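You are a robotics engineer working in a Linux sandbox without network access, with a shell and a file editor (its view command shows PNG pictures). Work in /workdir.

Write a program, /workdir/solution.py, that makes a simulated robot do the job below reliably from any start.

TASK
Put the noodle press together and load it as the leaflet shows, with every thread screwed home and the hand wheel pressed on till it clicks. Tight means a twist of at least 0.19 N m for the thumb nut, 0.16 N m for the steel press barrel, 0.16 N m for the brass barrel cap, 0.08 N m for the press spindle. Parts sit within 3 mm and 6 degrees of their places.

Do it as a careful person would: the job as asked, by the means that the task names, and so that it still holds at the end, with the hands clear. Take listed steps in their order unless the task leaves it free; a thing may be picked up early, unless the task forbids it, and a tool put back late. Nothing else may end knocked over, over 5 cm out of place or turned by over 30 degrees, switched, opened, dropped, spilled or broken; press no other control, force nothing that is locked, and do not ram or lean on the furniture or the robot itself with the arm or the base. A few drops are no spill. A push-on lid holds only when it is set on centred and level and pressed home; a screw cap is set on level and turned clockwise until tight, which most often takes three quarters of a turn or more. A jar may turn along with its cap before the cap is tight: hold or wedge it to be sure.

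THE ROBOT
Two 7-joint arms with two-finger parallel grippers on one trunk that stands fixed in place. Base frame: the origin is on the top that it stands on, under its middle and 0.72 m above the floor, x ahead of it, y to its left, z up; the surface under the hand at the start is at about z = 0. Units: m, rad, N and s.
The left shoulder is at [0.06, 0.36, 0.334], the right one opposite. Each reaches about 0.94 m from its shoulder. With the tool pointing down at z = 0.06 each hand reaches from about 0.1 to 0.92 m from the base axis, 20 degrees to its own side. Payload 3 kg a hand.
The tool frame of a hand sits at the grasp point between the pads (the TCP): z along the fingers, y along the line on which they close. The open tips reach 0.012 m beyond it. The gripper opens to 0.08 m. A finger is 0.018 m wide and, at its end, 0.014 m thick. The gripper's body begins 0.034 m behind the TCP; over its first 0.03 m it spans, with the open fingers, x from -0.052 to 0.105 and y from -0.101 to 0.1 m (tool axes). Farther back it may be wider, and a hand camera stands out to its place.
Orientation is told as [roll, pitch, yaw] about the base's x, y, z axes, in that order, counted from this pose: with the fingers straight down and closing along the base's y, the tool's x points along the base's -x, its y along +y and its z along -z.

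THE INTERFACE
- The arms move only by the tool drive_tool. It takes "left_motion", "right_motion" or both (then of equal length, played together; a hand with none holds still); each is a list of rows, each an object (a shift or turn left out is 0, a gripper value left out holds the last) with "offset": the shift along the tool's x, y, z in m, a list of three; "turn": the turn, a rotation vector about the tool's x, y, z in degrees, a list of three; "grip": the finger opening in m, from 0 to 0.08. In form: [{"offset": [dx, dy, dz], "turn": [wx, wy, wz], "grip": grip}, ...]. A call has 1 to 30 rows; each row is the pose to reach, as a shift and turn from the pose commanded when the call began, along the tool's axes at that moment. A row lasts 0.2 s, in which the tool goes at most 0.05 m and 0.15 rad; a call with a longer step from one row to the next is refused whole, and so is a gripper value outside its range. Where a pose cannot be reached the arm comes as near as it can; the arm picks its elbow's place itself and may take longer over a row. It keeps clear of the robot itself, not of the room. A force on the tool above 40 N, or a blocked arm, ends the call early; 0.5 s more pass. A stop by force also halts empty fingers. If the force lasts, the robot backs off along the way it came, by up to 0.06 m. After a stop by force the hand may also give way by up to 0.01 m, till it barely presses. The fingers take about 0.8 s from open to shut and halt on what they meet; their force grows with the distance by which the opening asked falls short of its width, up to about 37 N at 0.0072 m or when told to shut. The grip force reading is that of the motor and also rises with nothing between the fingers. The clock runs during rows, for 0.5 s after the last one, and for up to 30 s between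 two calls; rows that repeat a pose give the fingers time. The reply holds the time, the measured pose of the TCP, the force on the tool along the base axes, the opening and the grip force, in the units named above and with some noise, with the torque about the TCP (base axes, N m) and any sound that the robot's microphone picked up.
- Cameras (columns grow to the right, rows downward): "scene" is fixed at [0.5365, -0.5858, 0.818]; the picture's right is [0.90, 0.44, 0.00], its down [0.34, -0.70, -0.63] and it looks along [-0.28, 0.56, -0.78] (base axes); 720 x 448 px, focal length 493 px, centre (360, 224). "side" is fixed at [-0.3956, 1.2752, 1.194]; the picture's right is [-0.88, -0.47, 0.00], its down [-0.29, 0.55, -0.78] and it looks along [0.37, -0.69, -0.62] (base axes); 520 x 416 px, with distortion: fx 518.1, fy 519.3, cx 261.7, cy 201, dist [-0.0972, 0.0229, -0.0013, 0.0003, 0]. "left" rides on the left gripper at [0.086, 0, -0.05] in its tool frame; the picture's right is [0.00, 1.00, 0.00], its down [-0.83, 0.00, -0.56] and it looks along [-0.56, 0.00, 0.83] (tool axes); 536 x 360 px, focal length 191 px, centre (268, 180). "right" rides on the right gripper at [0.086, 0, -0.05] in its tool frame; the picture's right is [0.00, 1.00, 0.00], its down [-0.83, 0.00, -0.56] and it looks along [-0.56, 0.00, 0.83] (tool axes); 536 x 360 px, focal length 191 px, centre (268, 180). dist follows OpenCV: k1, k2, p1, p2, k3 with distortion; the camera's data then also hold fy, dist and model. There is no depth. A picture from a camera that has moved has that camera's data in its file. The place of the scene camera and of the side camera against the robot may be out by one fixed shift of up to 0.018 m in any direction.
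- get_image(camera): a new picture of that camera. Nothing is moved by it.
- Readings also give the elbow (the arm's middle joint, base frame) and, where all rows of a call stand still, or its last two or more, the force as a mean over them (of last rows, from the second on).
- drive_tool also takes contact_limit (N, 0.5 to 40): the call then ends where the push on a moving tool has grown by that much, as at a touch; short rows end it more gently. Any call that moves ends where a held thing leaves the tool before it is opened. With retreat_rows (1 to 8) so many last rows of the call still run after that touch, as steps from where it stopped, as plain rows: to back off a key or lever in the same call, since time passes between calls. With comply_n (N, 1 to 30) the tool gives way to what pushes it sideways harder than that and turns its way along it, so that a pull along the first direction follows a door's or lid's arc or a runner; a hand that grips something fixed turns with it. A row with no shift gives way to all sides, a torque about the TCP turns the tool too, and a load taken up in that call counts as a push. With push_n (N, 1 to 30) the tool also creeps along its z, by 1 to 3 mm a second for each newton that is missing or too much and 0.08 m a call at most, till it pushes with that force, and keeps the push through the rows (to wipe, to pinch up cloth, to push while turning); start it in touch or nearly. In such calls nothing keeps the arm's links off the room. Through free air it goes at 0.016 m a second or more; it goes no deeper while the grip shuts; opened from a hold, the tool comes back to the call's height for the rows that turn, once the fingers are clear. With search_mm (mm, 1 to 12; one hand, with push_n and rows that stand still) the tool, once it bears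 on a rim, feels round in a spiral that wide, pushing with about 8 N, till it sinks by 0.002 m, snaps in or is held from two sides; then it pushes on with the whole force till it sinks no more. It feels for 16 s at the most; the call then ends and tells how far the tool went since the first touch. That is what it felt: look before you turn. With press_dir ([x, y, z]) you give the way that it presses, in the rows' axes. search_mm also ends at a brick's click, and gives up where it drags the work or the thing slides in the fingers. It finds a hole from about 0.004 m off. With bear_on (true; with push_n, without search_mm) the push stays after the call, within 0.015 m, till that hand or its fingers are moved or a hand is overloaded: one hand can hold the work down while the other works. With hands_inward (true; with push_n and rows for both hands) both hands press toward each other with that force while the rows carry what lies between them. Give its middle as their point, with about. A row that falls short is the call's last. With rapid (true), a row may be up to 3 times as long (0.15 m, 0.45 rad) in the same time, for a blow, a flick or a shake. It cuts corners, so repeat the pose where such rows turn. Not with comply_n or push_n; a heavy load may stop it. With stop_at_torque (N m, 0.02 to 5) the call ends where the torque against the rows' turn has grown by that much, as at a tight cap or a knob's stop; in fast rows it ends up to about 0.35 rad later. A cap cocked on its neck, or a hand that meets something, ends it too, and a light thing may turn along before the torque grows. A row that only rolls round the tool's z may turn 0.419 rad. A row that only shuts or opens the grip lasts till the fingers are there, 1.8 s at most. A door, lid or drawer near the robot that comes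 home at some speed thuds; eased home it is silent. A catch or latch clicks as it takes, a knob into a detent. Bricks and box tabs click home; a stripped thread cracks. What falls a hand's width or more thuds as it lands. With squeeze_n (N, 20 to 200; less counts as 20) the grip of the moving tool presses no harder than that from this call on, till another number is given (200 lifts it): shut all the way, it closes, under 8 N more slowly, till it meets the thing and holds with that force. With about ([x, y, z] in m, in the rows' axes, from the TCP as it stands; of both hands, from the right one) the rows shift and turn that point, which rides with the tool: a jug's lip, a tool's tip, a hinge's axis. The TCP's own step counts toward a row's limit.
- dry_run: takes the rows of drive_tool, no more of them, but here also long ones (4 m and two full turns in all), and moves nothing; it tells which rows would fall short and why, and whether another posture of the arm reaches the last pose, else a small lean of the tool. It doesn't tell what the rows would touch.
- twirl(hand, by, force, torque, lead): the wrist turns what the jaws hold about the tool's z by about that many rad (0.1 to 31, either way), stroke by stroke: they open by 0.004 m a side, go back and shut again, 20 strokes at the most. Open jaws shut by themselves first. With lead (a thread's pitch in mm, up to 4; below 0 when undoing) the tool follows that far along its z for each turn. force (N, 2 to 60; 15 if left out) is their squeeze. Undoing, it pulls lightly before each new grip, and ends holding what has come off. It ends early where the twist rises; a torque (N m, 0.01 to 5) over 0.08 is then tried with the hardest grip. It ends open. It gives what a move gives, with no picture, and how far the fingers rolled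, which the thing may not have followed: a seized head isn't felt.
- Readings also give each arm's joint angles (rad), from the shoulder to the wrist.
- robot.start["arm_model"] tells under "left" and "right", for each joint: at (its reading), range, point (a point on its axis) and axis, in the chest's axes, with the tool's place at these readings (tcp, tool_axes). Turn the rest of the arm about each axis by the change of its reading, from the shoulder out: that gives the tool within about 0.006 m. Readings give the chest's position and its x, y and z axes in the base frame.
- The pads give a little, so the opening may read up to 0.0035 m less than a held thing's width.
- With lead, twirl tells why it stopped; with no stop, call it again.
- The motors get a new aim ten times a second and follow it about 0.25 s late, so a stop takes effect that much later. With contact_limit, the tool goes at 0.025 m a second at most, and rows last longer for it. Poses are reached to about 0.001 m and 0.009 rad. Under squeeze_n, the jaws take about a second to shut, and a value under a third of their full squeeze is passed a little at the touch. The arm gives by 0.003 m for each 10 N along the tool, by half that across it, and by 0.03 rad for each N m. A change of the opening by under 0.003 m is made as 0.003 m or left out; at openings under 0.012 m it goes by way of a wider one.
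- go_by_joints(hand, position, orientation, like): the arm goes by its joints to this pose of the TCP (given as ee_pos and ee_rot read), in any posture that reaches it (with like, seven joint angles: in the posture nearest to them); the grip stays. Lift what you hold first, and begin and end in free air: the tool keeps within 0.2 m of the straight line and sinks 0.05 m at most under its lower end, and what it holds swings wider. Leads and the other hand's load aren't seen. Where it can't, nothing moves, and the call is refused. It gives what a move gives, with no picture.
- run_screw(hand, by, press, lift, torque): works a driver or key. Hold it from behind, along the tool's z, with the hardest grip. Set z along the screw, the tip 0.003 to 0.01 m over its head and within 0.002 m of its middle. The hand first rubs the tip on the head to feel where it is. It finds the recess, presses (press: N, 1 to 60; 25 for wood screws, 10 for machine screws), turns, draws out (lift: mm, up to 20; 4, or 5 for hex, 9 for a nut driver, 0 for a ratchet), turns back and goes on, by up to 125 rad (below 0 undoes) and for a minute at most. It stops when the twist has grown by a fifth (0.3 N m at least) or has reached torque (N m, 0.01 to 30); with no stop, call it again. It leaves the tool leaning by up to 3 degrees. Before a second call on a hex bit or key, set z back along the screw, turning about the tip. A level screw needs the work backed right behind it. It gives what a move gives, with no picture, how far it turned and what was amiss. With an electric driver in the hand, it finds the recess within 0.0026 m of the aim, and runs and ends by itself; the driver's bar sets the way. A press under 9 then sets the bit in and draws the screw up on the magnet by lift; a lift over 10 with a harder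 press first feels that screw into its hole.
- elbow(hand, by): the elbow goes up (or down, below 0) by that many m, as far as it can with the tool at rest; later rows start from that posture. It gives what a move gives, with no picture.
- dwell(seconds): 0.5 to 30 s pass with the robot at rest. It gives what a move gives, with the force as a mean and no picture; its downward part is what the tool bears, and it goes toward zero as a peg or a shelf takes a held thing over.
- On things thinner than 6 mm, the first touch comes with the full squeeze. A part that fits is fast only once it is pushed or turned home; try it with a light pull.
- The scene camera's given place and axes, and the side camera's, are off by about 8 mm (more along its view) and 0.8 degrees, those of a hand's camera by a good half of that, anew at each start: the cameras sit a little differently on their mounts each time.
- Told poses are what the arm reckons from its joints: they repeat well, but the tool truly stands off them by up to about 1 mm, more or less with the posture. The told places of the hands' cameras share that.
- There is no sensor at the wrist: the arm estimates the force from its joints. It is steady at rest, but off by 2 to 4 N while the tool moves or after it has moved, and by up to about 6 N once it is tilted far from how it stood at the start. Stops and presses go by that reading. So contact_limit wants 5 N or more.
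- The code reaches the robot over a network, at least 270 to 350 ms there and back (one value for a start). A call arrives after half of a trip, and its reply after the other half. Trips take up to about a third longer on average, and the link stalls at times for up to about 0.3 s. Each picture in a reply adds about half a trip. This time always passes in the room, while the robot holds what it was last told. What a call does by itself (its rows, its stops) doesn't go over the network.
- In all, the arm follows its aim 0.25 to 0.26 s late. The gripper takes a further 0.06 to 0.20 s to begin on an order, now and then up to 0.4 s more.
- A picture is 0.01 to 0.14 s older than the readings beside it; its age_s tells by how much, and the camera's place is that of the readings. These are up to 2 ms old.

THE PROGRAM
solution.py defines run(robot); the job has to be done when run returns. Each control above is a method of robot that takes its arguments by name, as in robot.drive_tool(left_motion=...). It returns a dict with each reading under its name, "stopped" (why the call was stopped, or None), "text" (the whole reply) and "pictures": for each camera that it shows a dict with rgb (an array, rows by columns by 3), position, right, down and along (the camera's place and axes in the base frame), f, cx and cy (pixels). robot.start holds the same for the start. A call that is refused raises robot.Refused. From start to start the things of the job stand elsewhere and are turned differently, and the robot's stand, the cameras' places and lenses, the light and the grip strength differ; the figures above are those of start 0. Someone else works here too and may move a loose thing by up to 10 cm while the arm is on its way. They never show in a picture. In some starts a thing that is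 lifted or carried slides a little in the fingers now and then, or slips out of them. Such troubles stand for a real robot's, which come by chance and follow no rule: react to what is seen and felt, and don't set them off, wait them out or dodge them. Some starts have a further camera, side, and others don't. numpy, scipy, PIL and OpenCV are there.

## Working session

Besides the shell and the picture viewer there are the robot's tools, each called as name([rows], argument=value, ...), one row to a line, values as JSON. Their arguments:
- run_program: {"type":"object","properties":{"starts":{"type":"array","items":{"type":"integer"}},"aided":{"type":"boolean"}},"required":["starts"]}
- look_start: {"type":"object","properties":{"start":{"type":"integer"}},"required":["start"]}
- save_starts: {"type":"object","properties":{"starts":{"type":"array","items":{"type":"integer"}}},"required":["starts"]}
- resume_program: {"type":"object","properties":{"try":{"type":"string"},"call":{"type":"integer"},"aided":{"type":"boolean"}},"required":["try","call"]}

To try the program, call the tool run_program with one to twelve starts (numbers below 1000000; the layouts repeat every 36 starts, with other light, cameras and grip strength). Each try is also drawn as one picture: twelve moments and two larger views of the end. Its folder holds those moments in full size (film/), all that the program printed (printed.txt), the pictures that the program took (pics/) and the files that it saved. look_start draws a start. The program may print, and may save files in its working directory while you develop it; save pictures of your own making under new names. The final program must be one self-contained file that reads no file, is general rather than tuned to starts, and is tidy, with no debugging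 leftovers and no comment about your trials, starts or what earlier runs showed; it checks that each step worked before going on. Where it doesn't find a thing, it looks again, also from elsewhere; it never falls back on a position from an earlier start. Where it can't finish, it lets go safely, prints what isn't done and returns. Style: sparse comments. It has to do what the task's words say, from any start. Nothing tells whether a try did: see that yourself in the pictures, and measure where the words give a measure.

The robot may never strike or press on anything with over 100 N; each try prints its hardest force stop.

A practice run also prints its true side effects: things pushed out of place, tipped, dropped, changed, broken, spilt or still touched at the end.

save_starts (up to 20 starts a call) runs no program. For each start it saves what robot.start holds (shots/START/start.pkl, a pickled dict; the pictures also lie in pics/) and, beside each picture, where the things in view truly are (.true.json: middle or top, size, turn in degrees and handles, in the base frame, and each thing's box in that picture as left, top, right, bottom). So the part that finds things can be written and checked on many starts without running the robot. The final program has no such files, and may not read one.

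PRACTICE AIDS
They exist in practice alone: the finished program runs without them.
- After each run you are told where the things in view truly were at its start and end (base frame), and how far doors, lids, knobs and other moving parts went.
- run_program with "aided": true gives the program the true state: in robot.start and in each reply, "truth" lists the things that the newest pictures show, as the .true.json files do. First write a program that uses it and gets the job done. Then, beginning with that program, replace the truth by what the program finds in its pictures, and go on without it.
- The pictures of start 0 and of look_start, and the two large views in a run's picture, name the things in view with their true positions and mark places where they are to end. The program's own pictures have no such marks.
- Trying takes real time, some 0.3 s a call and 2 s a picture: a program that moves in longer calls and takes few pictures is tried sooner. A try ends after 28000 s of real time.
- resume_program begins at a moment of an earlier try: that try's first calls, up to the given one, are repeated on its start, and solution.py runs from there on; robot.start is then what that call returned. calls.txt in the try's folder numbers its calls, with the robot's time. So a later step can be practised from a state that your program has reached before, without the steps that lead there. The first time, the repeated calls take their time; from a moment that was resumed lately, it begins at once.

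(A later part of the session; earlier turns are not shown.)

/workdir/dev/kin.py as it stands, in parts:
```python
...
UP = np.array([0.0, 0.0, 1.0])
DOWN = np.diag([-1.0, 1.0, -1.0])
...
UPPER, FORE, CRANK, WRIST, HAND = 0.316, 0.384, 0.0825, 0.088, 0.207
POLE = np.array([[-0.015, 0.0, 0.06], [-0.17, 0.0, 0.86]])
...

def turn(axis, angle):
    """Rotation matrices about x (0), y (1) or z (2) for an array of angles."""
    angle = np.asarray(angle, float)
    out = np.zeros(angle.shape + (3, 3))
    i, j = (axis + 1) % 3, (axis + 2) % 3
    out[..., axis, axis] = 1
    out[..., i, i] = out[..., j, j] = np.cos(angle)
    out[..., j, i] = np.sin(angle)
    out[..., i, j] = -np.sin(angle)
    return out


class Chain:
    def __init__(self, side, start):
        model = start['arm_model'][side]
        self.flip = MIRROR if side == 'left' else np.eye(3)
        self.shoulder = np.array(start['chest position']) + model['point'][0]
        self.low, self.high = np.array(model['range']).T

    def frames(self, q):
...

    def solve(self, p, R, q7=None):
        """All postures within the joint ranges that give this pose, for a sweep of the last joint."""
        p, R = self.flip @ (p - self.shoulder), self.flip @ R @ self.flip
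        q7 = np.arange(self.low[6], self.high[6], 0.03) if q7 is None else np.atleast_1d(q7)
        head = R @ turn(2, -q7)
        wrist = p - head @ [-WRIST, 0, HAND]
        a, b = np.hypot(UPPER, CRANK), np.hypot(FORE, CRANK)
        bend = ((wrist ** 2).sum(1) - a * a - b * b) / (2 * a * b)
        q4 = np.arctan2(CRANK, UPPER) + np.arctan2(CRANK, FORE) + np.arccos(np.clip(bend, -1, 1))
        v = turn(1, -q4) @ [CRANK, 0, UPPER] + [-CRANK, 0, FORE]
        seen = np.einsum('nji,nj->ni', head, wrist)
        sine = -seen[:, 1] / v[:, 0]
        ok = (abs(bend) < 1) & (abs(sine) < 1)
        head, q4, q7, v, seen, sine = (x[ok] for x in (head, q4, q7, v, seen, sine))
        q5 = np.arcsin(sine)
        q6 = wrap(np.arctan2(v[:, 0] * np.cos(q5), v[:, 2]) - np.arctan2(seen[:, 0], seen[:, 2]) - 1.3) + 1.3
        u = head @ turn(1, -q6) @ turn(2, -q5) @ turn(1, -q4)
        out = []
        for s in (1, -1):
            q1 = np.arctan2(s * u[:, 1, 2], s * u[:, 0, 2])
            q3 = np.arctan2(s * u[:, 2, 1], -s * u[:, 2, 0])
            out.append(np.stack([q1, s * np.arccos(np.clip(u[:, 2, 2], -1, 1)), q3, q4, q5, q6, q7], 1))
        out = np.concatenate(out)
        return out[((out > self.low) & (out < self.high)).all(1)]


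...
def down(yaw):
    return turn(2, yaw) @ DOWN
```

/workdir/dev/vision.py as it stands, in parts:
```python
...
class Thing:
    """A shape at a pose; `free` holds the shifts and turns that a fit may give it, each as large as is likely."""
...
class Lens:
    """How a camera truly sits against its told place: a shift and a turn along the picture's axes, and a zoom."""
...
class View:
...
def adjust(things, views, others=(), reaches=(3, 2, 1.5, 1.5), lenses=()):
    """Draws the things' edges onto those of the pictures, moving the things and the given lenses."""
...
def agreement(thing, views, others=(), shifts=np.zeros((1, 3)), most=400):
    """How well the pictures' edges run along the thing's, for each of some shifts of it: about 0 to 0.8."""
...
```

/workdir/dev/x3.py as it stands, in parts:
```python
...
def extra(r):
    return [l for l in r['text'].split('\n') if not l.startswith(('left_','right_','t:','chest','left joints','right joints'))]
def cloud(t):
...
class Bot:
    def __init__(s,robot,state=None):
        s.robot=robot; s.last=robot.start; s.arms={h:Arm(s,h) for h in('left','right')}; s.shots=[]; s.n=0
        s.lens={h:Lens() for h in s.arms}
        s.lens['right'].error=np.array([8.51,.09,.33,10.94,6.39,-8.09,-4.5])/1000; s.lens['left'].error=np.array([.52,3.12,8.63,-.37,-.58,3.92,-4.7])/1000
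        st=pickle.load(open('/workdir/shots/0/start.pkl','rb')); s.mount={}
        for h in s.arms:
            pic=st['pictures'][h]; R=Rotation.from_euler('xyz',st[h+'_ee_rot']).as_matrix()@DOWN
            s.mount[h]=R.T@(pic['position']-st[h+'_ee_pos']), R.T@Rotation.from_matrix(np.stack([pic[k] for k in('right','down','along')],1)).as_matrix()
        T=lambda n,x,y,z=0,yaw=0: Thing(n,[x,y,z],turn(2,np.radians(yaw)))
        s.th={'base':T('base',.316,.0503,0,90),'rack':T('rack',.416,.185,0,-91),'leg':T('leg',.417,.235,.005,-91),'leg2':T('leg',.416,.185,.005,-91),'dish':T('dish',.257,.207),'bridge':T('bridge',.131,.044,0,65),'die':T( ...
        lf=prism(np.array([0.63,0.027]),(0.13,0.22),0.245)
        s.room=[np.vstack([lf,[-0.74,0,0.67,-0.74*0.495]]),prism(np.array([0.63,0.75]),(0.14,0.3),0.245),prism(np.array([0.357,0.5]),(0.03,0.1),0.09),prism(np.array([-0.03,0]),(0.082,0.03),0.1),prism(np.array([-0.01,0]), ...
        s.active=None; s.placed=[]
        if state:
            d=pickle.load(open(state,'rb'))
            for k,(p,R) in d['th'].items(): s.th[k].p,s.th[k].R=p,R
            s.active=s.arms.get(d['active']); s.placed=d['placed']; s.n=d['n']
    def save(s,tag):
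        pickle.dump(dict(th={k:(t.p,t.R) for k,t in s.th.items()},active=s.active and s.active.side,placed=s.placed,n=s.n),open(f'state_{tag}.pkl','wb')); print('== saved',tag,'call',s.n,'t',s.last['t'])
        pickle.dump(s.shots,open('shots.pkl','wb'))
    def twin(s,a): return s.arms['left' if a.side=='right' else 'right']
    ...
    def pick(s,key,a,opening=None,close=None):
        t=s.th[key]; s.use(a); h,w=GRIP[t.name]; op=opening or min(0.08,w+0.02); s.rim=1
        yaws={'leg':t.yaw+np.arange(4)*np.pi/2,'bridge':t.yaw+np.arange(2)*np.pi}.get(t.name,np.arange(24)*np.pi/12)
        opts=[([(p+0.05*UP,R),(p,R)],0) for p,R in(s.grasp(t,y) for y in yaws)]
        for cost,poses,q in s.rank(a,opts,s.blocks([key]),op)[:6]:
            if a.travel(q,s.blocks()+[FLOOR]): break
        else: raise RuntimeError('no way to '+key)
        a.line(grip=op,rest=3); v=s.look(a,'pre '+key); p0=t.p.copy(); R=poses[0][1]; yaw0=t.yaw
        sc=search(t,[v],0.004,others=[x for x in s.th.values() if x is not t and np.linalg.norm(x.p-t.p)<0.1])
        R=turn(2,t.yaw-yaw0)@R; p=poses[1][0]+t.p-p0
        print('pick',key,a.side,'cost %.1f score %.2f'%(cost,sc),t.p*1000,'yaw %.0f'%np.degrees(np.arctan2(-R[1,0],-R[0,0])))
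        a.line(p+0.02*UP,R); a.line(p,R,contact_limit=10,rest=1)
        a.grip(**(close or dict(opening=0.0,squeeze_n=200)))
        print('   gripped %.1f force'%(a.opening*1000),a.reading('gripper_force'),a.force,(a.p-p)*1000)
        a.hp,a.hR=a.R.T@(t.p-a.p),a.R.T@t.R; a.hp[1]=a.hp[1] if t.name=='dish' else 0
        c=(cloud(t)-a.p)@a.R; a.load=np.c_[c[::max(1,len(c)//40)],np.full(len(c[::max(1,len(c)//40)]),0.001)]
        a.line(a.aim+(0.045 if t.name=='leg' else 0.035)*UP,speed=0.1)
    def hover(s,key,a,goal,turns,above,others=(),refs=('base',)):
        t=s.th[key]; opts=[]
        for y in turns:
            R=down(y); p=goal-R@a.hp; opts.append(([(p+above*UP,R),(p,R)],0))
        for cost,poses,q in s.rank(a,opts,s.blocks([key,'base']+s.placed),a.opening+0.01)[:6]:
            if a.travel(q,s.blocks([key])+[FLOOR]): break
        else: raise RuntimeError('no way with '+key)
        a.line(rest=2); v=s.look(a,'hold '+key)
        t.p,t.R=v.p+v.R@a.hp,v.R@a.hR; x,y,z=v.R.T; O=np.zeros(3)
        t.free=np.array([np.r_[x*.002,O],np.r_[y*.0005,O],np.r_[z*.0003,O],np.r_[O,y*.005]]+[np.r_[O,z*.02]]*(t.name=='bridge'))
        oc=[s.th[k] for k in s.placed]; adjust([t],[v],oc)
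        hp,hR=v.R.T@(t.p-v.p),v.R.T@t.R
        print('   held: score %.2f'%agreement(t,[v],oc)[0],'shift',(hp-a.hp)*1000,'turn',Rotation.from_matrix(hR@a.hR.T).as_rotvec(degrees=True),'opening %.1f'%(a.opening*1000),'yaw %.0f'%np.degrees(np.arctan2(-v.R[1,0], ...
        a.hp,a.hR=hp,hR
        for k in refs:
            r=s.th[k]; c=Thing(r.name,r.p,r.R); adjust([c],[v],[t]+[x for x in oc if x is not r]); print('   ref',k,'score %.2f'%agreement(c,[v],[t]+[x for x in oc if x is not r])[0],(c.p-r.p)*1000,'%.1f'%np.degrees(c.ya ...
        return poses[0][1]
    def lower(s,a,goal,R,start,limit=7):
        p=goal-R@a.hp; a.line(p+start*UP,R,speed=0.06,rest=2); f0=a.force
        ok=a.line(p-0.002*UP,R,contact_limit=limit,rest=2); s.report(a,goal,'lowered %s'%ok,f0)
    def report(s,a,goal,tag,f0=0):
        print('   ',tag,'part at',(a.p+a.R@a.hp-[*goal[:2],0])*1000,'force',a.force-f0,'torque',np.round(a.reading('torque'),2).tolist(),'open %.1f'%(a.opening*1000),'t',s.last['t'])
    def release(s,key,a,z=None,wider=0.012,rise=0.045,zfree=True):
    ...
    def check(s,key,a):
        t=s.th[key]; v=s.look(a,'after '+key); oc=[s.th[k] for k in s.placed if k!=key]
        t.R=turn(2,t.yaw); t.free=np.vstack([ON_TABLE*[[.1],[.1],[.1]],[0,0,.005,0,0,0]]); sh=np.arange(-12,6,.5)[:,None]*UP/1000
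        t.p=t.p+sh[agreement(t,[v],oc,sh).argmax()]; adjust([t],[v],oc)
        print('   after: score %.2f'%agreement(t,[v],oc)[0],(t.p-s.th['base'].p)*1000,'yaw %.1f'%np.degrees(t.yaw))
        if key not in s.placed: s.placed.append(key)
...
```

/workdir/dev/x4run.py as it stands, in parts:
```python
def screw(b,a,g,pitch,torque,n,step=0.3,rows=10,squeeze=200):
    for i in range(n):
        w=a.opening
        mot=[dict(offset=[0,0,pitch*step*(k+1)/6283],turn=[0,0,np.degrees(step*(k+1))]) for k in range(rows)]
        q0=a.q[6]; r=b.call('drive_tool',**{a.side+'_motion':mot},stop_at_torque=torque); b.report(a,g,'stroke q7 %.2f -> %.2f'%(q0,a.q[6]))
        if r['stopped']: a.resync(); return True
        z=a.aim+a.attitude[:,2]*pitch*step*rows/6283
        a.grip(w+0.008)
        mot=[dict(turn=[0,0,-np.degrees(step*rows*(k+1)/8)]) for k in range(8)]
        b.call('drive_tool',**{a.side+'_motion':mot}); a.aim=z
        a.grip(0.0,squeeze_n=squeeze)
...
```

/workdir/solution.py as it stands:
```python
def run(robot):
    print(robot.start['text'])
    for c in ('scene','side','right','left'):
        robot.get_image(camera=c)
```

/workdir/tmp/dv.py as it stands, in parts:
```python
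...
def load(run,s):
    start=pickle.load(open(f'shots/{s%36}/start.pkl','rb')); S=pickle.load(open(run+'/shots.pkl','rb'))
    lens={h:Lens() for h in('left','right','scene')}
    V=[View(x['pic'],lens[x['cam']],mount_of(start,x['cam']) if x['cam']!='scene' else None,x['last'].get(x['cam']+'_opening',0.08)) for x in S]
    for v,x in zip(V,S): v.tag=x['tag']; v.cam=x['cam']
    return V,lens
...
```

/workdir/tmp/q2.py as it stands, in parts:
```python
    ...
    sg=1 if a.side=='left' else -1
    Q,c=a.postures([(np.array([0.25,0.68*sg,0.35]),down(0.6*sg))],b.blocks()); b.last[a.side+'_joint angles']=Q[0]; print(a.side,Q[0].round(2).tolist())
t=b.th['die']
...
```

View /workdir/tmp/a.png

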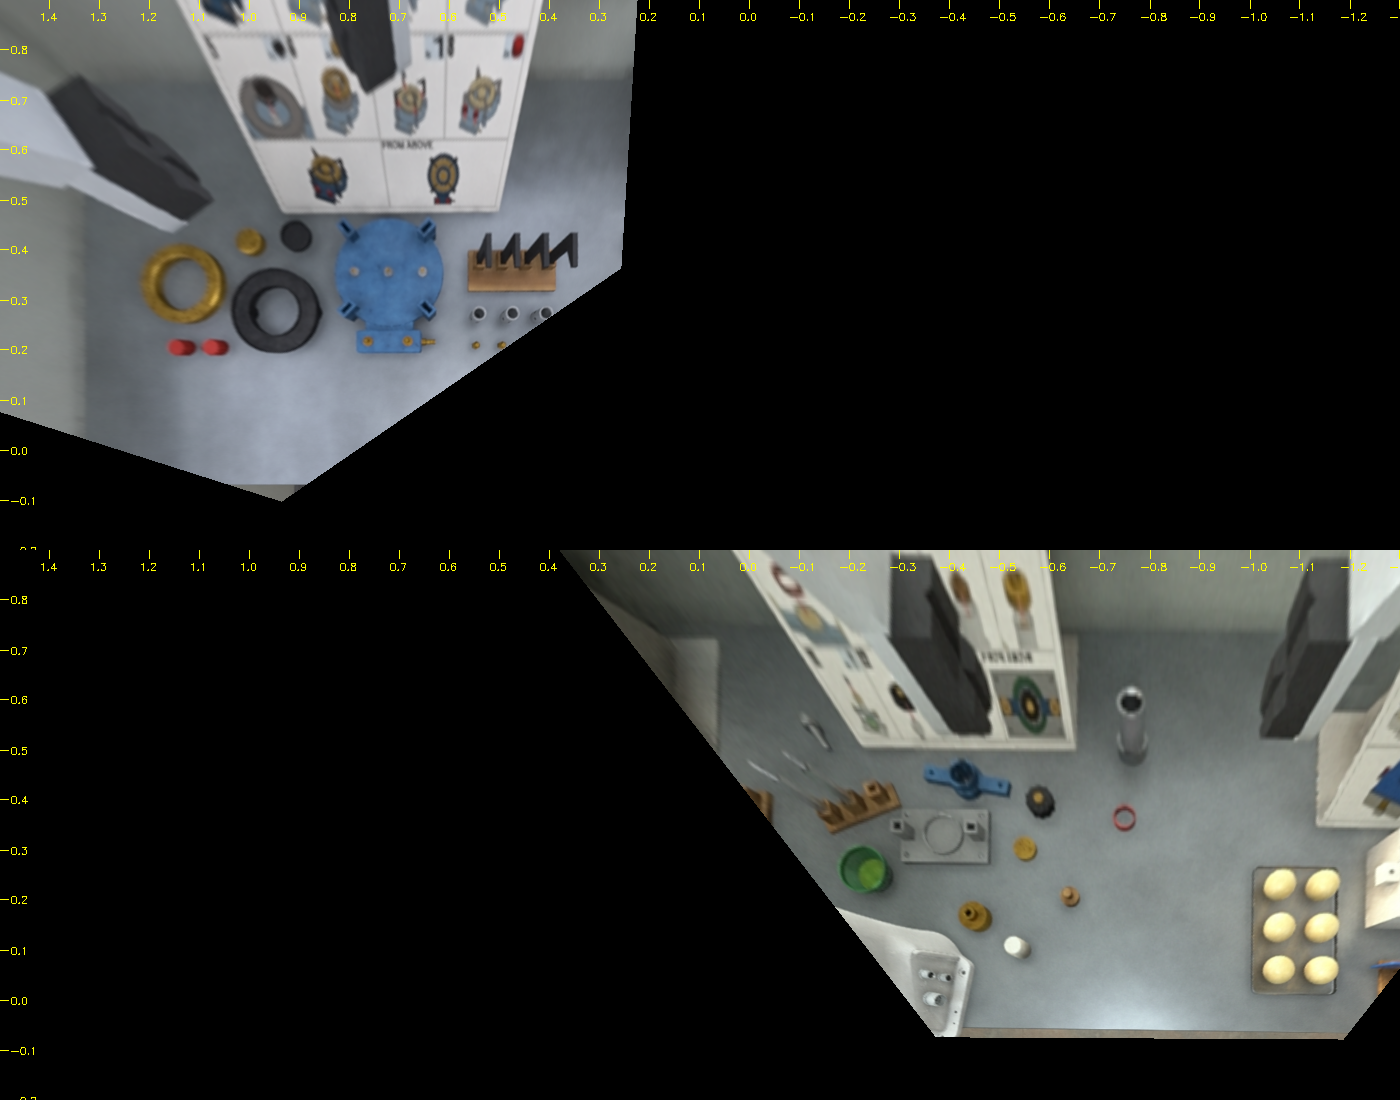

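```bash
cd /workdir
cat > dev/motion.py <<'E'


def unit(v):
    return np.asarray(v, float) / np.linalg.norm(v)


def lean(direction, angle):
    """The rotation that tips the vertical toward a level direction."""
    return Rotation.from_rotvec(angle * unit(np.cross(UP, direction))).as_matrix()


def angle_between(A, B):
    return np.arccos(np.clip(((A * B).sum((-1, -2)) - 1) / 2, -1, 1))


def prism(points, yaw=0.0):
    """An upright eight-sided block round some points, as planes (normal, distance)."""
    a = yaw + np.arange(8) * np.pi / 4
    normals = np.vstack([np.c_[np.cos(a), np.sin(a), 0 * a], UP])
    return np.c_[normals, (np.asarray(points) @ normals.T).max(0)]


def clearance(blocks, centres, radii):
    """The least gap between convex blocks and each set of balls."""
    gap = np.full(centres.shape[:-2], 1.0)
    for planes in blocks:
        distance = (centres @ planes[:, :3].T - planes[:, 3]).max(-1) - radii
        gap = np.minimum(gap, distance.min(-1))
    return gap


def ball_gap(centres, radii, others, other_radii):
    apart = np.linalg.norm(centres[..., :, None, :] - others[..., None, :, :], axis=-1)
    return (apart - radii[:, None] - other_radii).min((-1, -2))


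def hand_balls(opening):
    """Balls (x, y, z, radius) that cover the hand, in the tool's axes."""
    balls = [(x, y, -0.048, 0.014) for x in (-0.008, 0.008) for y in np.linspace(-0.088, 0.088, 11)]
    balls += [(0, y, -0.072, 0.032) for y in np.linspace(-0.072, 0.072, 7)]
    balls += [(0, y, -0.125, 0.045) for y in (-0.045, 0, 0.045)] + [(0, 0, -0.17, 0.05)]
    balls += [(0.088, 0, -0.054, 0.024), (0.06, 0, -0.07, 0.016)]
    for s in (-1, 1):
        balls += [(x, s * (opening / 2 + y), z, r) for x in (-0.004, 0.004)
                  for y, z, r in ((0.007, 0.005, 0.007), (0.008, -0.005, 0.008), (0.014, -0.022, 0.012))]
    return np.array(balls)


def hand_gap(p, R, blocks, balls):
    return clearance(blocks, p[..., None, :] + balls[:, :3] @ R.swapaxes(-1, -2), balls[:, 3])


def straight(p0, R0, p1, R1, speed=0.22):
    """The poses, one to a row, along a straight line."""
    twist = Rotation.from_matrix(R0.T @ R1).as_rotvec()
    count = int(max(np.linalg.norm(p1 - p0) / (0.2 * speed), np.linalg.norm(twist) / 0.13)) + 1
    return [(p0 + (p1 - p0) * f, R0 @ Rotation.from_rotvec(twist * f).as_matrix()) for f in np.arange(1, count + 1) / count]


class Arm(Chain):
    def __init__(self, bot, side):
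        super().__init__(side, bot.robot.start)
        self.bot, self.side = bot, side
        self.outward = 1 if side == 'left' else -1
        self.load = np.zeros((0, 4))

    def reading(self, name):
        return np.array(self.bot.last[f'{self.side}_{name}'])

    p = property(lambda self: self.reading('ee_pos'))
    R = property(lambda self: Rotation.from_euler('xyz', self.reading('ee_rot')).as_matrix() @ DOWN)
    q = property(lambda self: self.reading('joint angles'))
    force = property(lambda self: self.reading('wrist_force'))
    opening = property(lambda self: float(self.reading('opening')))
    twin = property(lambda self: next(arm for arm in self.bot.arms if arm is not self))

    def poses(self, Q):
        tool, tcp = self.frames(Q)[6:]
        return tcp @ self.flip + self.shoulder, self.flip @ tool @ self.flip

    def balls(self, Q):
        """Balls that cover the arm: 12 for its foot and upper arm, 5 for its forearm, 4 for its wrist, 6 for its hand."""
        Q = np.atleast_2d(Q)
        upper, elbow, fore, wrist, roll, head, tool, tcp = self.frames(Q)
        across, bend = 0.07 * turn(2, Q[:, 0])[:, :, 1], elbow - CRANK * fore[:, :, 0]
        crown = wrist - WRIST * head[:, :, 0]
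        parts = [(0 * elbow + foot[:3], foot[3]) for foot in FOOT]
        parts += [(across, 0.06), (-across, 0.06), (0.11 * upper[:, :, 2], 0.06), (0.22 * upper[:, :, 2], 0.06)]
        parts += [(elbow, 0.1)] + [(bend + (wrist - bend) * f, 0.062) for f in (0.25, 0.45, 0.65, 0.85)]
        parts += [(wrist, 0.058), (wrist - 0.07 * self.outward * roll[:, :, 1], 0.055),
                  (crown - 0.035 * head[:, :, 2], 0.05), (crown + 0.03 * head[:, :, 2], 0.05)]
        parts += [(tcp + tool @ np.array(at), r) for at, r in (
            ((0, -0.07, -0.07), 0.036), ((0, 0, -0.09), 0.045), ((0, 0.07, -0.07), 0.036),
            ((0.088, 0, -0.054), 0.024), ((0, -0.04, -0.005), 0.018), ((0, 0.04, -0.005), 0.018))]
        centres, radii = zip(*parts)
        return np.stack(centres, 1) @ self.flip + self.shoulder, np.array(radii)

    def gaps(self, Q, blocks, twin_q):
        """The least gap to the robot's own body, and that of the arm's links to the room."""
        centres, radii = self.balls(Q)
        own = ball_gap(centres[:, 17:], radii[17:], centres[:, :12], radii[:12])
        others, other_radii = self.twin.balls(twin_q)
        others, other_radii = np.vstack([others[0], POLE]), np.r_[other_radii, np.full(len(POLE), 0.03)]
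        own = np.minimum(own, ball_gap(centres[:, 10:], radii[10:], others, other_radii))
        return own, clearance(blocks, centres[:, 13:21], radii[13:21])

    def strain(self, Q, blocks):
        """A cost for each posture: low in the middle of the joints' ranges and away from everything."""
        margin = np.minimum(Q - self.low, self.high - Q)
        own, room = self.gaps(Q, blocks, PARKED)
        cost = 2 * (np.clip(1 - margin / [0.3, 0.3, 0.3, 0.2, 0.3, 0.3, 0.5], 0, 1) ** 2).sum(1)
        cost += abs(Q[:, 2]) + 0.6 * abs(Q[:, 4]) + 0.5 * np.clip(abs(Q[:, 0]) - 1.8, 0, 9) + 3 * np.clip(0.9 - Q[:, 3], 0, 9)
        cost += 4 * np.clip(1 - own / 0.05, 0, 9) ** 2 + 4 * np.clip(1 - room / 0.04, 0, 9) ** 2
        return np.where((own > 0.005) & (room > 0.005) & (margin.min(1) > 0.02), cost, np.inf)

    def posture(self, poses, blocks):
        """The best posture for the first pose from which the following ones are reached smoothly, and its cost."""
        later = None
        for p, R in reversed(poses):
            Q = self.solve(p, R)
            Q = Q[(abs(Q[:, 2]) < 1.3) & (abs(Q[:, 4]) < 1.45)]
            cost = self.strain(Q, blocks) if len(Q) else np.zeros(0)
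            if later is not None and len(Q):
                step = np.linalg.norm(Q[:, None] - later[0], axis=-1)
                cost = (np.maximum(cost[:, None], later[1]) + np.where(step > 1.2, np.inf, 0.5 * step)).min(1)
            later = Q[cost < np.inf], cost[cost < np.inf]
            if not len(later[0]):
                return None, np.inf
        return later[0][later[1].argmin()], later[1].min()

    def rows(self, poses):
        p0, R0 = self.p, self.R
        return [{'offset': list(R0.T @ (p - p0)), 'turn': list(Rotation.from_matrix(R0.T @ R).as_rotvec(degrees=True))}
                for p, R in poses]

    def reaches(self, poses):
        picked = [poses[i] for i in np.unique(np.linspace(0, len(poses) - 1, 30).round().astype(int))]
        try:
            return 'every row is in reach' in self.bot.ask('dry_run', **{self.side + '_motion': self.rows(picked)})
        except self.bot.robot.Refused:
            return False

    def play(self, rows, **options):
        return self.bot.call('drive_tool', **{self.side + '_motion': rows}, **options)['stopped']

    def drive(self, poses, grip=None, **options):
        """Plays poses as rows; tells whether the tool got to the last."""
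        while poses:
            rows, (p, R), poses = self.rows(poses[:20]), poses[:20][-1], poses[20:]
            if grip is not None:
                rows = [dict(row, grip=float(grip)) for row in rows]
            if self.play(rows, **options) or np.linalg.norm(self.p - p) > 0.005 or angle_between(self.R, R) > 0.02 + 0.03 * (not poses):
                return False
        return True

    def line(self, p=None, R=None, speed=0.22, rest=0, **options):
        poses = straight(self.p, self.R, self.p if p is None else p, self.R if R is None else R, speed)
        return self.drive(poses + poses[-1:] * rest, **options)

    def grip(self, opening, **options):
        self.play([{'grip': float(np.clip(opening, 0, 0.08))}], **options)

    def swing(self, q0, q1, start):
        """The tool's poses, one to a row, while the joints go evenly from q0 to q1."""
        p, R = self.poses(np.linspace(q0, q1, 200))
        fade = np.linspace(1, 0, 200)[:, None]
        p = p + (start[0] - p[0]) * fade
        R = Rotation.from_rotvec(Rotation.from_matrix(start[1] @ R[0].T).as_rotvec() * fade).as_matrix() @ R
        way = np.cumsum(np.maximum(np.linalg.norm(np.diff(p, axis=0), axis=1) / 0.04, angle_between(R[1:], R[:-1]) / 0.11))
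        picked = np.searchsorted(way, np.linspace(0, way[-1], int(way[-1]) + 2)[1:] - 1e-9) + 1
        return [(p[i], R[i]) for i in picked]

    def sweep_gap(self, q0, q1, blocks):
        Q = np.linspace(q0, q1, int(abs(q1 - q0).max() / 0.05) + 4)
        own, room = self.gaps(Q, blocks, self.twin.q)
        hand = hand_gap(*self.poses(Q), blocks, np.vstack([hand_balls(self.opening), self.load]))
        return min(hand.min(), room.min(), own.min() + 0.005)

    def lifted(self, q, heights):
        """The postures that follow from q as the tool rises; None where it cannot."""
        p, R = (x[0] for x in self.poses(q))
        out = [q]
        for height in heights[1:]:
            Q = self.solve(p + height * UP, R) if q is not None else ()
            Q = Q[abs(Q - q).max(1) < 0.8] if len(Q) else Q
            cost = np.linalg.norm(Q - q, axis=1) + 0.3 * self.strain(Q, []) if len(Q) else np.array([np.inf])
            q = Q[cost.argmin()] if cost.min() < np.inf else None
            out.append(q)
        return out

    def routes(self, goal, blocks):
        """Ways to a posture, each as legs of poses: rise, swing (by way of a rest posture if need be), sink."""
        heights = (0, 0.025, 0.05, 0.08, 0.11, 0.15, 0.2, 0.25)
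        starts, ends = ([(h, q) for h, q in zip(heights, self.lifted(x, heights)) if q is not None] for x in (self.q, goal))
        pairs = sorted(((a, b) for a in starts for b in ends), key=lambda pair: pair[0][0] ** 1.3 + pair[1][0] ** 1.3)
        ways = [next(((a, [], b) for a, b in pairs if self.sweep_gap(a[1], b[1], blocks) > 0.02), None)]
        for k in range(len(RESTS) + 1):
            if ways[-1]:
                (rise, q), vias, (sink, end) = ways[-1]
                legs = [straight(self.p, self.R, self.p + rise * UP, self.R)] if rise else []
                for stop in vias + [end]:
                    legs.append(self.swing(q, stop, legs[-1][-1] if legs else (self.p, self.R)))
                    q = stop
                yield legs + [straight(*legs[-1][-1], legs[-1][-1][0] - sink * UP, legs[-1][-1][1])] * bool(sink)
            if k < len(RESTS):
                vias = [np.r_[np.clip(x[0], -1.0, 1.0), RESTS[k], x[6]] for x in (self.q, goal)]
                a = next((a for a in starts if self.sweep_gap(a[1], vias[0], blocks) > 0.012), None)
                b = next((b for b in ends if self.sweep_gap(vias[1], b[1], blocks) > 0.012), None)
                ways.append(a and b and self.sweep_gap(*vias, blocks) > 0.012 and (a, vias, b))

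    def travel(self, goal, blocks, then=(), grip=None):
        """Goes to a posture's pose, if the poses that are to follow are in reach as well."""
        for legs in self.routes(goal, blocks):
            if self.reaches(sum(legs, []) + list(then)):
                return all(self.drive(leg, grip=grip if leg is legs[-1] else None) for leg in legs)
        return False
E
python3 - <<'E'
s=open('/workdir/dev/kin.py').read()
a=s.index('POLE = '); b=s.index('\n\ndef turn')
s=s[:a]+'''POLE = np.linspace([-0.015, 0.0, 0.06], [-0.17, 0.0, 0.86], 20)
FOOT = np.array([[0, 0, -0.29, 0.078], [0, 0, -0.21, 0.066], [0, 0, -0.14, 0.06], [0, 0, -0.07, 0.06],
                 *([x, y, -0.315, 0.055] for x in (-0.04, -0.1) for y in (-0.042, 0.042))])
PARKED = np.array([-0.95, -0.2, 0, 2.3, 0, 1.04, -0.8])
RESTS = np.array([[-0.25, 0, 2.36, 0, 1.03], [-0.25, 0, 2.0, 0, 1.39]])
'''+s[b:]
s=s.replace("np.arange(self.low[6], self.high[6], 0.03) if q7 is None else np.atleast_1d(q7)","np.arange(self.low[6], self.high[6], 0.05)").replace("def solve(self, p, R, q7=None)","def solve(self, p, R)")
open('/workdir/dev/kin.py','w').write(s)
E
cat > dev/x5.py <<'E'

import pickle, time, os
np.set_printoptions(precision=1,suppress=True,linewidth=170)
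def extra(r):
    return [l for l in r['text'].split('\n') if l and not l.startswith(('left_','right_','t:','chest','left joints','right joints','stops so far','stopped'))]
def cloud(t):
    return t.at(np.vstack([s.creases[0] for s in t.shape]))
def blocks_of(t):
    return [prism(t.at(s.creases[0]),t.yaw) for s in t.shape]
def box(c,h,top): return prism([[c[0]+a*h[0],c[1]+b*h[1],top] for a in(-1,1) for b in(-1,1)])
GRIP={'dish':(.0285,.003),'leg':(.057,.014),'bridge':(.0145,.064),'nut':(.0145,.026),'die':(.0145,.044),'ring':(.0145,.044),'barrel':(.052,.045),'dough':(.034,.034),'piston':(.0265,.016),'cap':(.0145,.054),'wheel':(.0145,.053),'spindle':(0,.024)}
class Bot:
    def __init__(s,robot,state=None):
        s.robot=robot; s.last=robot.start; s.arms=[Arm(s,h) for h in('left','right')]; s.shots=[]; s.n=0
        s.lens={h:Lens() for h in('left','right')}
        s.lens['right'].error=np.array([8.51,.09,.33,10.94,6.39,-8.09,-4.5])/1000; s.lens['left'].error=np.array([.52,3.12,8.63,-.37,-.58,3.92,-4.7])/1000
        st=pickle.load(open('/workdir/shots/0/start.pkl','rb')); s.mount={}
        for h in s.lens:
            pic=st['pictures'][h]; R=Rotation.from_euler('xyz',st[h+'_ee_rot']).as_matrix()@DOWN
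            s.mount[h]=R.T@(pic['position']-st[h+'_ee_pos']), R.T@Rotation.from_matrix(np.stack([pic[k] for k in('right','down','along')],1)).as_matrix()
        T=lambda n,x,y,z=0,yaw=0: Thing(n,[x,y,z],turn(2,np.radians(yaw)))
        s.th={'base':T('base',.316,.0503,0,90),'rack':T('rack',.416,.185,0,-91),'leg':T('leg',.417,.235,.005,-91),'leg2':T('leg',.416,.185,.005,-91),'dish':T('dish',.257,.207),'bridge':T('bridge',.131,.044,0,65),'die':T('die',.132,.192),'ring':T('ring',.177,-.137),'dough':T('dough',.09,-.206),'piston':T('piston',.411,-.071),'nut':T('nut',.377,.338),'nut2':T('nut',.353,.281),'barrel':T('barrel',.35,-.34),'cap':T('cap',.285,-.158),'wheel':T('wheel',.41,-.235),'spindle':Thing('spindle',[.250,.3315,.0052],turn(2,np.radians(168))@turn(1,np.radians(80)))}
        lf=box([0.63,0.027],(0.13,0.22),0.245)
        s.room=[np.vstack([lf,[-0.74,0,0.67,-0.74*0.495]]),box([0.62,0.71],(0.14,0.22),0.245),box([0.357,0.5],(0.03,0.1),0.09),box([-0.03,0],(0.082,0.03),0.1),box([-0.01,0],(0.045,0.045),0.055),np.array([[-1,0,0,-0.73]])]
        s.active=None; s.placed=[]
        if state:
            d=pickle.load(open(state,'rb'))
            for k,(p,R) in d['th'].items(): s.th[k].p,s.th[k].R=p,R
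            s.active=next(a for a in s.arms if a.side==d['active']); s.placed=d['placed']; s.n=d['n']
    def save(s,tag):
        pickle.dump(dict(th={k:(t.p,t.R) for k,t in s.th.items()},active=s.active and s.active.side,placed=s.placed,n=s.n),open(f'state_{tag}.pkl','wb')); print('== saved',tag,'call',s.n,'t',s.last['t'])
        pickle.dump(s.shots,open('shots.pkl','wb'))
    def call(s,name,**k):
        s.n+=1
        try: r=getattr(s.robot,name)(**k)
        except s.robot.Refused as e:
            print('   refused',name,e); raise
        s.last=r
        if extra(r) or r['stopped']: print('   ',name,(r['stopped'] or '')[:100],extra(r))
        return r
    def ask(s,name,**k):
        s.n+=1
        try: r=getattr(s.robot,name)(**k)
        except s.robot.Refused as e:
            print('   refused',name,e); raise
        if 'every row is in reach' not in r['text']: print('   dry',r['text'][:400].replace('\n',' | '))
        return r['text']
    def look(s,a,tag):
        pic=s.robot.get_image(camera=a.side)['pictures'][a.side]; s.n+=1
        s.shots.append(dict(tag=tag,cam=a.side,pic=pic,last={k:v for k,v in s.last.items() if k!='pictures'}))
        return View(pic,s.lens[a.side],s.mount[a.side],a.opening)
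    def blocks(s,skip=()):
        return s.room+[b for k,t in s.th.items() if k not in skip for b in blocks_of(t)]
    def use(s,a):
        if s.active is not a and not a.twin.travel(PARKED,s.blocks()+[FLOOR]): raise RuntimeError('park')
        s.active=a
    def rank(s,a,options,blocks,opening):
        out=[]
        for poses,extra in options:
            gap=min(hand_gap(p,R,blocks,hand_balls(opening)) for p,R in poses)
            if gap<0.0005: continue
            q,c=a.posture(poses,blocks)
            if q is not None: out.append((c+0.25*abs(q-a.q).max()*(a is s.active)+extra+3*max(0,1-gap/0.02)**2,poses,q))
        return sorted(out,key=lambda x:x[0])
    def go(s,a,opts,blocks,allblocks,opening,grip=None):
        for cost,poses,q in s.rank(a,opts,blocks,opening)[:6]:
            if a.travel(q,allblocks+[FLOOR],poses[1:],grip):
                print('   at cost %.1f q'%cost,np.round(q,2).tolist(),'got',np.round(a.q,2).tolist(),'off',(a.p-poses[0][0])*1000,'t',s.last['t']); return poses
        raise RuntimeError('no way')
    def grasps(s,t,tilts):
        h,w=GRIP[t.name]
        if t.name=='spindle':
            yaw=np.arctan2(t.axis[1],t.axis[0])
            for tilt in tilts:
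                R=down(yaw)@turn(1,tilt); p=t.at([0,0,.042]); p[2]=0.002+0.012*np.cos(tilt)+0.009*abs(np.sin(tilt)); yield p,R
            return
        for yaw in {'leg':t.yaw+np.arange(4)*np.pi/2,'bridge':t.yaw+np.arange(2)*np.pi}.get(t.name,ALL):
            for tilt in tilts:
                R=down(yaw)@turn(1,tilt); p=t.p+max(h,0.0025+0.012*np.cos(tilt)+0.009*abs(np.sin(tilt)))*UP
                yield p+R[:,1]*0.0425*(t.name=='dish'),R
    def pick(s,key,a,close=None,tilts=(0,)):
        t=s.th[key]; s.use(a); h,w=GRIP[t.name]; op=min(0.08,w+0.02)
        poses=s.go(a,[([(p+0.05*UP,R),(p,R)],0) for p,R in s.grasps(t,tilts)],s.blocks([key]),s.blocks(),op,op)
        a.line(grip=op,rest=2); v=s.look(a,'pre '+key); p0=t.p.copy(); R=poses[0][1]; yaw0=t.yaw
        sc=search(t,[v],0.004,others=[x for x in s.th.values() if x is not t and np.linalg.norm(x.p-t.p)<0.1])
        D=turn(2,t.yaw-yaw0); R=D@R; p=D@(poses[1][0]-p0)+t.p
        print('pick',key,a.side,'score %.2f'%sc,t.p*1000,'yaw %.0f'%np.degrees(np.arctan2(-R[1,0],-R[0,0])))
        a.line(p+0.02*UP,R); a.line(p,R,contact_limit=10,rest=1)
        if callable(close): close(a)
        else: a.grip(**(close or dict(opening=0.0,squeeze_n=200)))
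        print('   gripped %.1f force'%(a.opening*1000),a.reading('gripper_force'),a.force,(a.p-p)*1000)
        a.hp,a.hR=a.R.T@(t.p-a.p),a.R.T@t.R; a.hp[1]=a.hp[1] if t.name=='dish' else 0
        c=(cloud(t)-a.p)@a.R; c=c[::max(1,len(c)//40)]; a.load=np.c_[c,np.full(len(c),0.001)]
        a.line(a.p+(0.045 if t.name=='leg' else 0.035)*UP,speed=0.1)
    def hover(s,key,a,goal,Rs,above,refs=('base',),pitch=0.005):
        t=s.th[key]; opts=[([(goal-R@a.hp+above*UP,R),(goal-R@a.hp,R)],0) for R in Rs]
        poses=s.go(a,opts,s.blocks([key,'base']+s.placed),s.blocks([key]),a.opening+0.01)
        a.line(*poses[0],rest=2); v=s.look(a,'hold '+key)
        t.p,t.R=v.p+v.R@a.hp,v.R@a.hR; x,y,z=v.R.T; O=np.zeros(3)
        t.free=np.array([np.r_[x*.002,O],np.r_[y*.0005,O],np.r_[z*.0005,O],np.r_[O,y*pitch]]+[np.r_[O,z*.02]]*(t.name=='bridge')+[np.r_[O,x*.02]]*(t.name=='dish'))
        oc=[s.th[k] for k in s.placed]; adjust([t],[v],oc)
        hp,hR=v.R.T@(t.p-v.p),v.R.T@t.R
        print('   held: score %.2f'%agreement(t,[v],oc)[0],'shift',(hp-a.hp)*1000,'turn',Rotation.from_matrix(hR@a.hR.T).as_rotvec(degrees=True),'opening %.1f'%(a.opening*1000),'yaw %.0f'%np.degrees(np.arctan2(-v.R[1,0],-v.R[0,0])))
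        a.hp,a.hR=hp,hR
        for k in refs:
            r=s.th[k]; c=Thing(r.name,r.p,r.R); adjust([c],[v],[t]+[x for x in oc if x is not r]); print('   ref',k,'score %.2f'%agreement(c,[v],[t]+[x for x in oc if x is not r])[0],(c.p-r.p)*1000,'%.1f'%np.degrees(c.yaw-r.yaw))
        return poses[0][1]
    def lower(s,a,goal,R,start,limit=7,deeper=0.002):
        p=goal-R@a.hp; a.line(p+start*UP,R,speed=0.06,rest=2); f0=a.force
        ok=a.line(p-deeper*UP,R,contact_limit=limit,rest=2); s.report(a,goal,'lowered %s'%ok,f0)
    def report(s,a,goal,tag,f0=0):
        print('   ',tag,'part at',(a.p+a.R@a.hp-[*goal[:2],0])*1000,'force',a.force-f0,'torque',np.round(a.reading('torque'),2).tolist(),'open %.1f'%(a.opening*1000),'q7 %.2f'%a.q[6],'t',s.last['t'])
    def release(s,key,a,z=None,wider=0.012,rise=0.045):
        t=s.th[key]; t.p,t.R=a.p+a.R@a.hp,a.R@a.hR
        if z is not None: t.p[2]=z
        a.grip(min(0.08,a.opening+wider)); a.load=np.zeros((0,4)); a.line(a.p+rise*UP,speed=0.12,rest=2)
        s.check(key,a)
    def check(s,key,a):
        t=s.th[key]; v=s.look(a,'after '+key); oc=[s.th[k] for k in s.placed if k!=key]
        t.R=np.eye(3) if key=='spindle' else turn(2,t.yaw); t.free=np.vstack([ON_TABLE*[[.1],[.1],[.1]],[0,0,.005,0,0,0]]); sh=np.arange(-12,6,.5)[:,None]*UP/1000
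        t.p=t.p+sh[agreement(t,[v],oc,sh).argmax()]; adjust([t],[v],oc)
        print('   after: score %.2f'%agreement(t,[v],oc)[0],(t.p-s.th['base'].p)*1000,'yaw %.1f'%np.degrees(t.yaw))
        print('   truth',[(x['name'],x['centre'],x['tilt'],x['yaw']) for x in s.last.get('truth',[]) if x['centre'][2]>0.1 and x['name']!='leaflet'])
        if key not in s.placed: s.placed.append(key)
    def twirl(s,a,g,torque,lead,n=4,force=15):
        for i in range(n):
            r=s.call('twirl',hand=a.side,by=31,force=force,torque=torque,lead=lead); s.report(a,g,'twirl')
            if r['stopped']: break
FLOOR=np.array([[0,0,1,0.0]])
ALL=np.arange(24)*np.pi/12
DOWNS=[down(y) for y in ALL]
E
cat > dev/x5run.py <<'E'
def soft(a):
    for w in (0.0335,0.0325,0.0315,0.030):
        a.grip(w); a.line(rest=2); f=a.reading('gripper_force'); print('   soft',w,a.opening,f)
        if f>1.5: break
        a.grip(0.04)
def run(robot):
    b=Bot(robot,'/workdir/runs/009_start0/state_barrel.pkl'); L,Rr=b.arms; B=b.th['base']
    k='barrel'; t=b.th[k]; L.hp=np.array([0,0,.052]); L.hR=L.R.T@t.R; g=B.at([0,0,.086])
    L.line(t.p+0.052*UP,speed=0.05,contact_limit=8); b.twirl(L,g,0.26,1.5,1); b.release(k,L); b.save('barrel2')
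    k='dough'; b.pick(k,L,close=soft); g=B.at([0,0,.129]); R=b.hover(k,L,g,DOWNS,0.045,refs=('base','barrel')); b.lower(L,g,R,0.026,5,0); b.release(k,L,z=0.092); b.save(k)
    k='piston'; b.pick(k,L); g=B.at([0,0,.136]); R=b.hover(k,L,g,DOWNS,0.04,refs=('base','barrel')); b.lower(L,g,R,0.019,5,0); b.release(k,L,z=0.128); b.save(k)
    k='cap'; b.pick(k,L); g=B.at([0,0,.140]); R=b.hover(k,L,g,DOWNS,0.035,refs=('base','barrel')); b.lower(L,g,R,0.015,6)
    b.twirl(L,g,0.26,1.5); b.release(k,L); b.save(k)
    k='spindle'; b.pick(k,Rr,tilts=(0.0,0.26,-0.26,0.52,0.78)); a=Rr; g=b.th['cap'].at([0,0,0.016]); g[:2]=B.p[:2]
    R=b.hover(k,a,g,[turn(2,y)@a.hR.T for y in ALL],0.04,refs=('cap',),pitch=0.03); t=b.th[k]
    ax=R@a.hR[:,2]; R=lean(ax*[-1,-1,0],np.arccos(ax[2]))@R if ax[2]<0.99999 else R
    b.lower(a,g,R,0.016,5); b.save('spindle_in'); b.look(a,'in')
    a.grip(a.opening+0.012); b.look(a,'in2'); t.p,t.R=a.p+a.R@a.hp,a.R@a.hR; a.load=np.zeros((0,4)); a.line(a.p-0.05*a.R[:,2],speed=0.08,rest=2); b.check(k,a); b.save(k)
E
cat dev/{kin,motion,vision,shapes,x5,x5run}.py > solution.py
cat > tmp/mock.py <<'E'
# kinematic stand-in robot for offline smoke tests
import copy
class Mock:
    class Refused(Exception): pass
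    def __init__(s,start):
        s.start=start; s.r={k:v for k,v in start.items() if k!='pictures'}; s.ch={h:Chain(h,start) for h in('left','right')}; s.r['text']=''; s.r['stopped']=None; s.rows=0
    def pose(s,h): return np.array(s.r[h+'_ee_pos']),Rotation.from_euler('xyz',s.r[h+'_ee_rot']).as_matrix()@DOWN
    def follow(s,h,rows,check):
        p0,R0=s.pose(h); q=np.array(s.r[h+'_joint angles']); pp,RR=p0,R0; out=None
        for row in rows:
            p=p0+R0@np.array(row.get('offset',[0,0,0.])); R=R0@Rotation.from_rotvec(row.get('turn',[0,0,0]),degrees=True).as_matrix()
            if check: assert np.linalg.norm(p-pp)<=0.05 and angle_between(R,RR)<=0.15,(np.linalg.norm(p-pp),angle_between(R,RR))
            if np.linalg.norm(p-pp)>1e-6 or angle_between(R,RR)>1e-5:
                Q=s.ch[h].solve(p,R)
                if not len(Q): return out,False
                c=np.linalg.norm(Q-q,axis=1)+0.3*(abs(Q[:,2])+0.5*abs(Q[:,4])); 
                if abs(Q[c.argmin()]-q).max()>1.0: return out,False
                q=Q[c.argmin()]
            pp,RR=p,R; out=p,R,q
        return out,True
    def dry_run(s,left_motion=None,right_motion=None):
        h='left' if left_motion else 'right'
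        return dict(text='every row is in reach' if s.follow(h,left_motion or right_motion,False)[1] else 'short')
    def drive_tool(s,left_motion=None,right_motion=None,**k):
        h='left' if left_motion else 'right'; rows=left_motion or right_motion; assert len(rows)<=30
        out,ok=s.follow(h,rows,True); s.r=dict(s.r); s.r['t']+=0.2*len(rows)+0.85
        if out: s.r[h+'_ee_pos']=out[0]; s.r[h+'_ee_rot']=Rotation.from_matrix(out[1]@DOWN).as_euler('xyz'); s.r[h+'_joint angles']=out[2]
        if 'grip' in rows[-1]: s.r[h+'_opening']=max(rows[-1]['grip'],0.024)
        s.r['text']='' if ok else 'mock fell short'
        return s.r
    def twirl(s,**k): return dict(s.r,stopped='torque')
    def get_image(s,camera):
        pic=dict(s.start['pictures'][camera]); p,R=s.pose(camera); R0=Rotation.from_euler('xyz',s.start[camera+'_ee_rot']).as_matrix()@DOWN
        pic['position']=p+R@R0.T@(np.array(pic['position'])-s.start[camera+'_ee_pos'])
        for k in('right','down','along'): pic[k]=R@R0.T@np.array(pic[k])
        pic['rgb']=pic['rgb']*0+100
        return dict(pictures={camera:pic})
E
cat > tmp/q4.py <<'E'
import os; os.chdir('/workdir/tmp')
exec(open('/workdir/solution.py').read()); exec(open('/workdir/tmp/mock.py').read())
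search=lambda *a,**k:0
st=pickle.load(open('/workdir/shots/0/start.pkl','rb')); S=pickle.load(open('/workdir/runs/009_start0/shots.pkl','rb'))
m=Mock(st); m.r.update(S[-1]['last']); m.start=dict(st); r=dict(st); r.update(m.r)
class W:
    Refused=Mock.Refused; start=r
    def __getattr__(s,k): return getattr(m,k)
t=time.time(); run(W()); print(time.time()-t)
E
python3 tmp/q4.py 2>&1 | cut -c1-220 | grep -v "ref \|truth\|soft"
```

```text
    twirl torque []
    twirl part at [ 0.6  1.6 85.9] force [-0.4 -0.9  0.2] torque [0.11, 0.11, 0.13] open 57.1 q7 -2.00 t 721.95
   after: score 0.00 [ 0.6  1.6 73.9] yaw -115.3
== saved barrel2 call 213 t 724.65
   at cost 3.4 q [1.51, 0.46, 0.0, 2.15, -0.0, 0.53, -1.1] got [1.51, 0.46, 0.0, 2.15, -0.0, 0.53, -1.1] off [-0.  0.  0.] t 731.6
pick dough left score 0.00 [  90. -206.    0.] yaw -150
   gripped 40.0 force 0.0 [-0.4 -0.9  0.2] [0. 0. 0.]
   at cost 0.3 q [0.9, -0.23, -0.02, 2.69, -0.01, 0.68, -0.95] got [0.9, -0.23, -0.02, 2.69, -0.01, 0.68, -0.95] off [-0.  0. -0.] t 756.7499999999999
   held: score 0.00 shift [ 0. -0.  0.] turn [-0. -0.  0.] opening 40.0 yaw -105
    lowered True part at [  0.   0. 129.] force [0. 0. 0.] torque [0.11, 0.11, 0.13] open 40.0 q7 -0.95 t 761.3
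   after: score 0.00 [ 0.  0. 80.] yaw 45.0
== saved dough call 245 t 763.9999999999999
   dry short
   at cost 0.3 q [0.85, 0.45, 0.04, 2.19, -0.03, 0.5, -0.4] got [0.85, 0.45, 0.04, 2.19, -0.03, 0.5, -0.4] off [0. 0. 0.] t 769.9499999999998
pick piston left score 0.00 [411. -71.   0.] yaw -75
   gripped 24.0 force 0.0 [-0.4 -0.9  0.2] [ 0.  0. -0.]
   dry short
   at cost 0.3 q [0.9, -0.22, -0.02, 2.69, -0.01, 0.67, -0.95] got [0.71, -0.22, 0.18, 2.69, 0.06, 0.67, -1.0] off [ 0. -0.  0.] t 782.1499999999997
   held: score 0.00 shift [ 0. -0.  0.] turn [ 0. -0. -0.] opening 24.0 yaw -105
    lowered True part at [  0.   0. 136.] force [0. 0. 0.] torque [0.11, 0.11, 0.13] open 24.0 q7 -1.00 t 786.6999999999998
   after: score 0.00 [  0.   0. 116.] yaw -30.0
== saved piston call 268 t 789.3999999999997
   dry short
   at cost 0.6 q [1.17, 0.5, -0.0, 2.15, 0.0, 0.49, -1.2] got [1.17, 0.5, -0.0, 2.15, 0.0, 0.49, -1.2] off [-0.  0.  0.] t 795.3499999999998
pick cap left score 0.00 [ 285. -158.    0.] yaw -135
   gripped 24.0 force 0.0 [-0.4 -0.9  0.2] [ 0.  0. -0.]
   at cost 0.3 q [0.89, -0.19, -0.01, 2.7, -0.0, 0.62, -2.0] got [1.09, -0.19, -0.22, 2.7, -0.07, 0.63, -1.95] off [ 0.  0. -0.] t 804.6999999999997
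   held: score 0.00 shift [0. 0. 0.] turn [-0.  0. -0.] opening 24.0 yaw -165
    lowered True part at [  0.   0. 138.] force [0. 0. 0.] torque [0.11, 0.11, 0.13] open 24.0 q7 -1.95 t 809.2499999999998
    twirl torque []
    twirl part at [  0.   0. 138.] force [-0.4 -0.9  0.2] torque [0.11, 0.11, 0.13] open 24.0 q7 -1.95 t 809.2499999999998
   after: score 0.00 [ -0.   0. 126.] yaw -30.0
== saved cap call 290 t 811.9499999999997
   at cost 3.3 q [0.53, 1.37, 1.18, 1.4, -1.03, 1.12, -1.2] got [0.9, 0.96, 0.53, 1.46, -0.22, 0.84, -1.55] off [0. 0. 0.] t 831.0499999999997
pick spindle right score 0.00 [250.  331.5   5.2] yaw 168
   gripped 24.0 force 0.1 [ 0.5 -0.8 -0.2] [0. 0. 0.]
   at cost 0.7 q [1.04, 1.13, -0.02, 0.92, -0.05, 2.76, -3.2] got [1.04, 1.13, -0.02, 0.92, -0.05, 2.76, -3.2] off [ 0.  0. -0.] t 845.2499999999997
   held: score 0.00 shift [ 0. -0.  0.] turn [-0. -0.  0.] opening 24.0 yaw 60
    lowered True part at [  0.  -0. 140.] force [0. 0. 0.] torque [0.04, -0.03, 0.0] open 24.0 q7 -3.20 t 849.7999999999997
== saved spindle_in call 312 t 849.7999999999997
    drive_tool  ['mock fell short']
   after: score 0.00 [  0.   0. 128.] yaw 0.0
== saved spindle call 317 t 852.8999999999996
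2.199103355407715
```

```bash
cd /workdir && sed -i "s/poses=s.go(a,opts,s.blocks(\[key,'base'\]+s.placed),/poses=s.go(a,opts,s.blocks([key,'base']+s.placed*(key!='spindle')),/" dev/x5.py && cat dev/{kin,motion,vision,shapes,x5,x5run}.py > solution.py && python3 tmp/q4.py 2>&1 | cut -c1-220 | tail -9; rm -f tmp/state_* tmp/shots.pkl; tail -2 runs/009_start0/calls.txt
```

```text
   gripped 24.0 force 0.1 [ 0.5 -0.8 -0.2] [0. 0. 0.]
Traceback (most recent call last):
  File "/workdir/tmp/q4.py", line 9, in <module>
    t=time.time(); run(W()); print(time.time()-t)
                   ~~~^^^^^
  File "<string>", line 736, in run
  File "<string>", line 687, in hover
  File "<string>", line 659, in go
RuntimeError: no way
207 720.1 s drive_tool
208 720.5 s get_image
```

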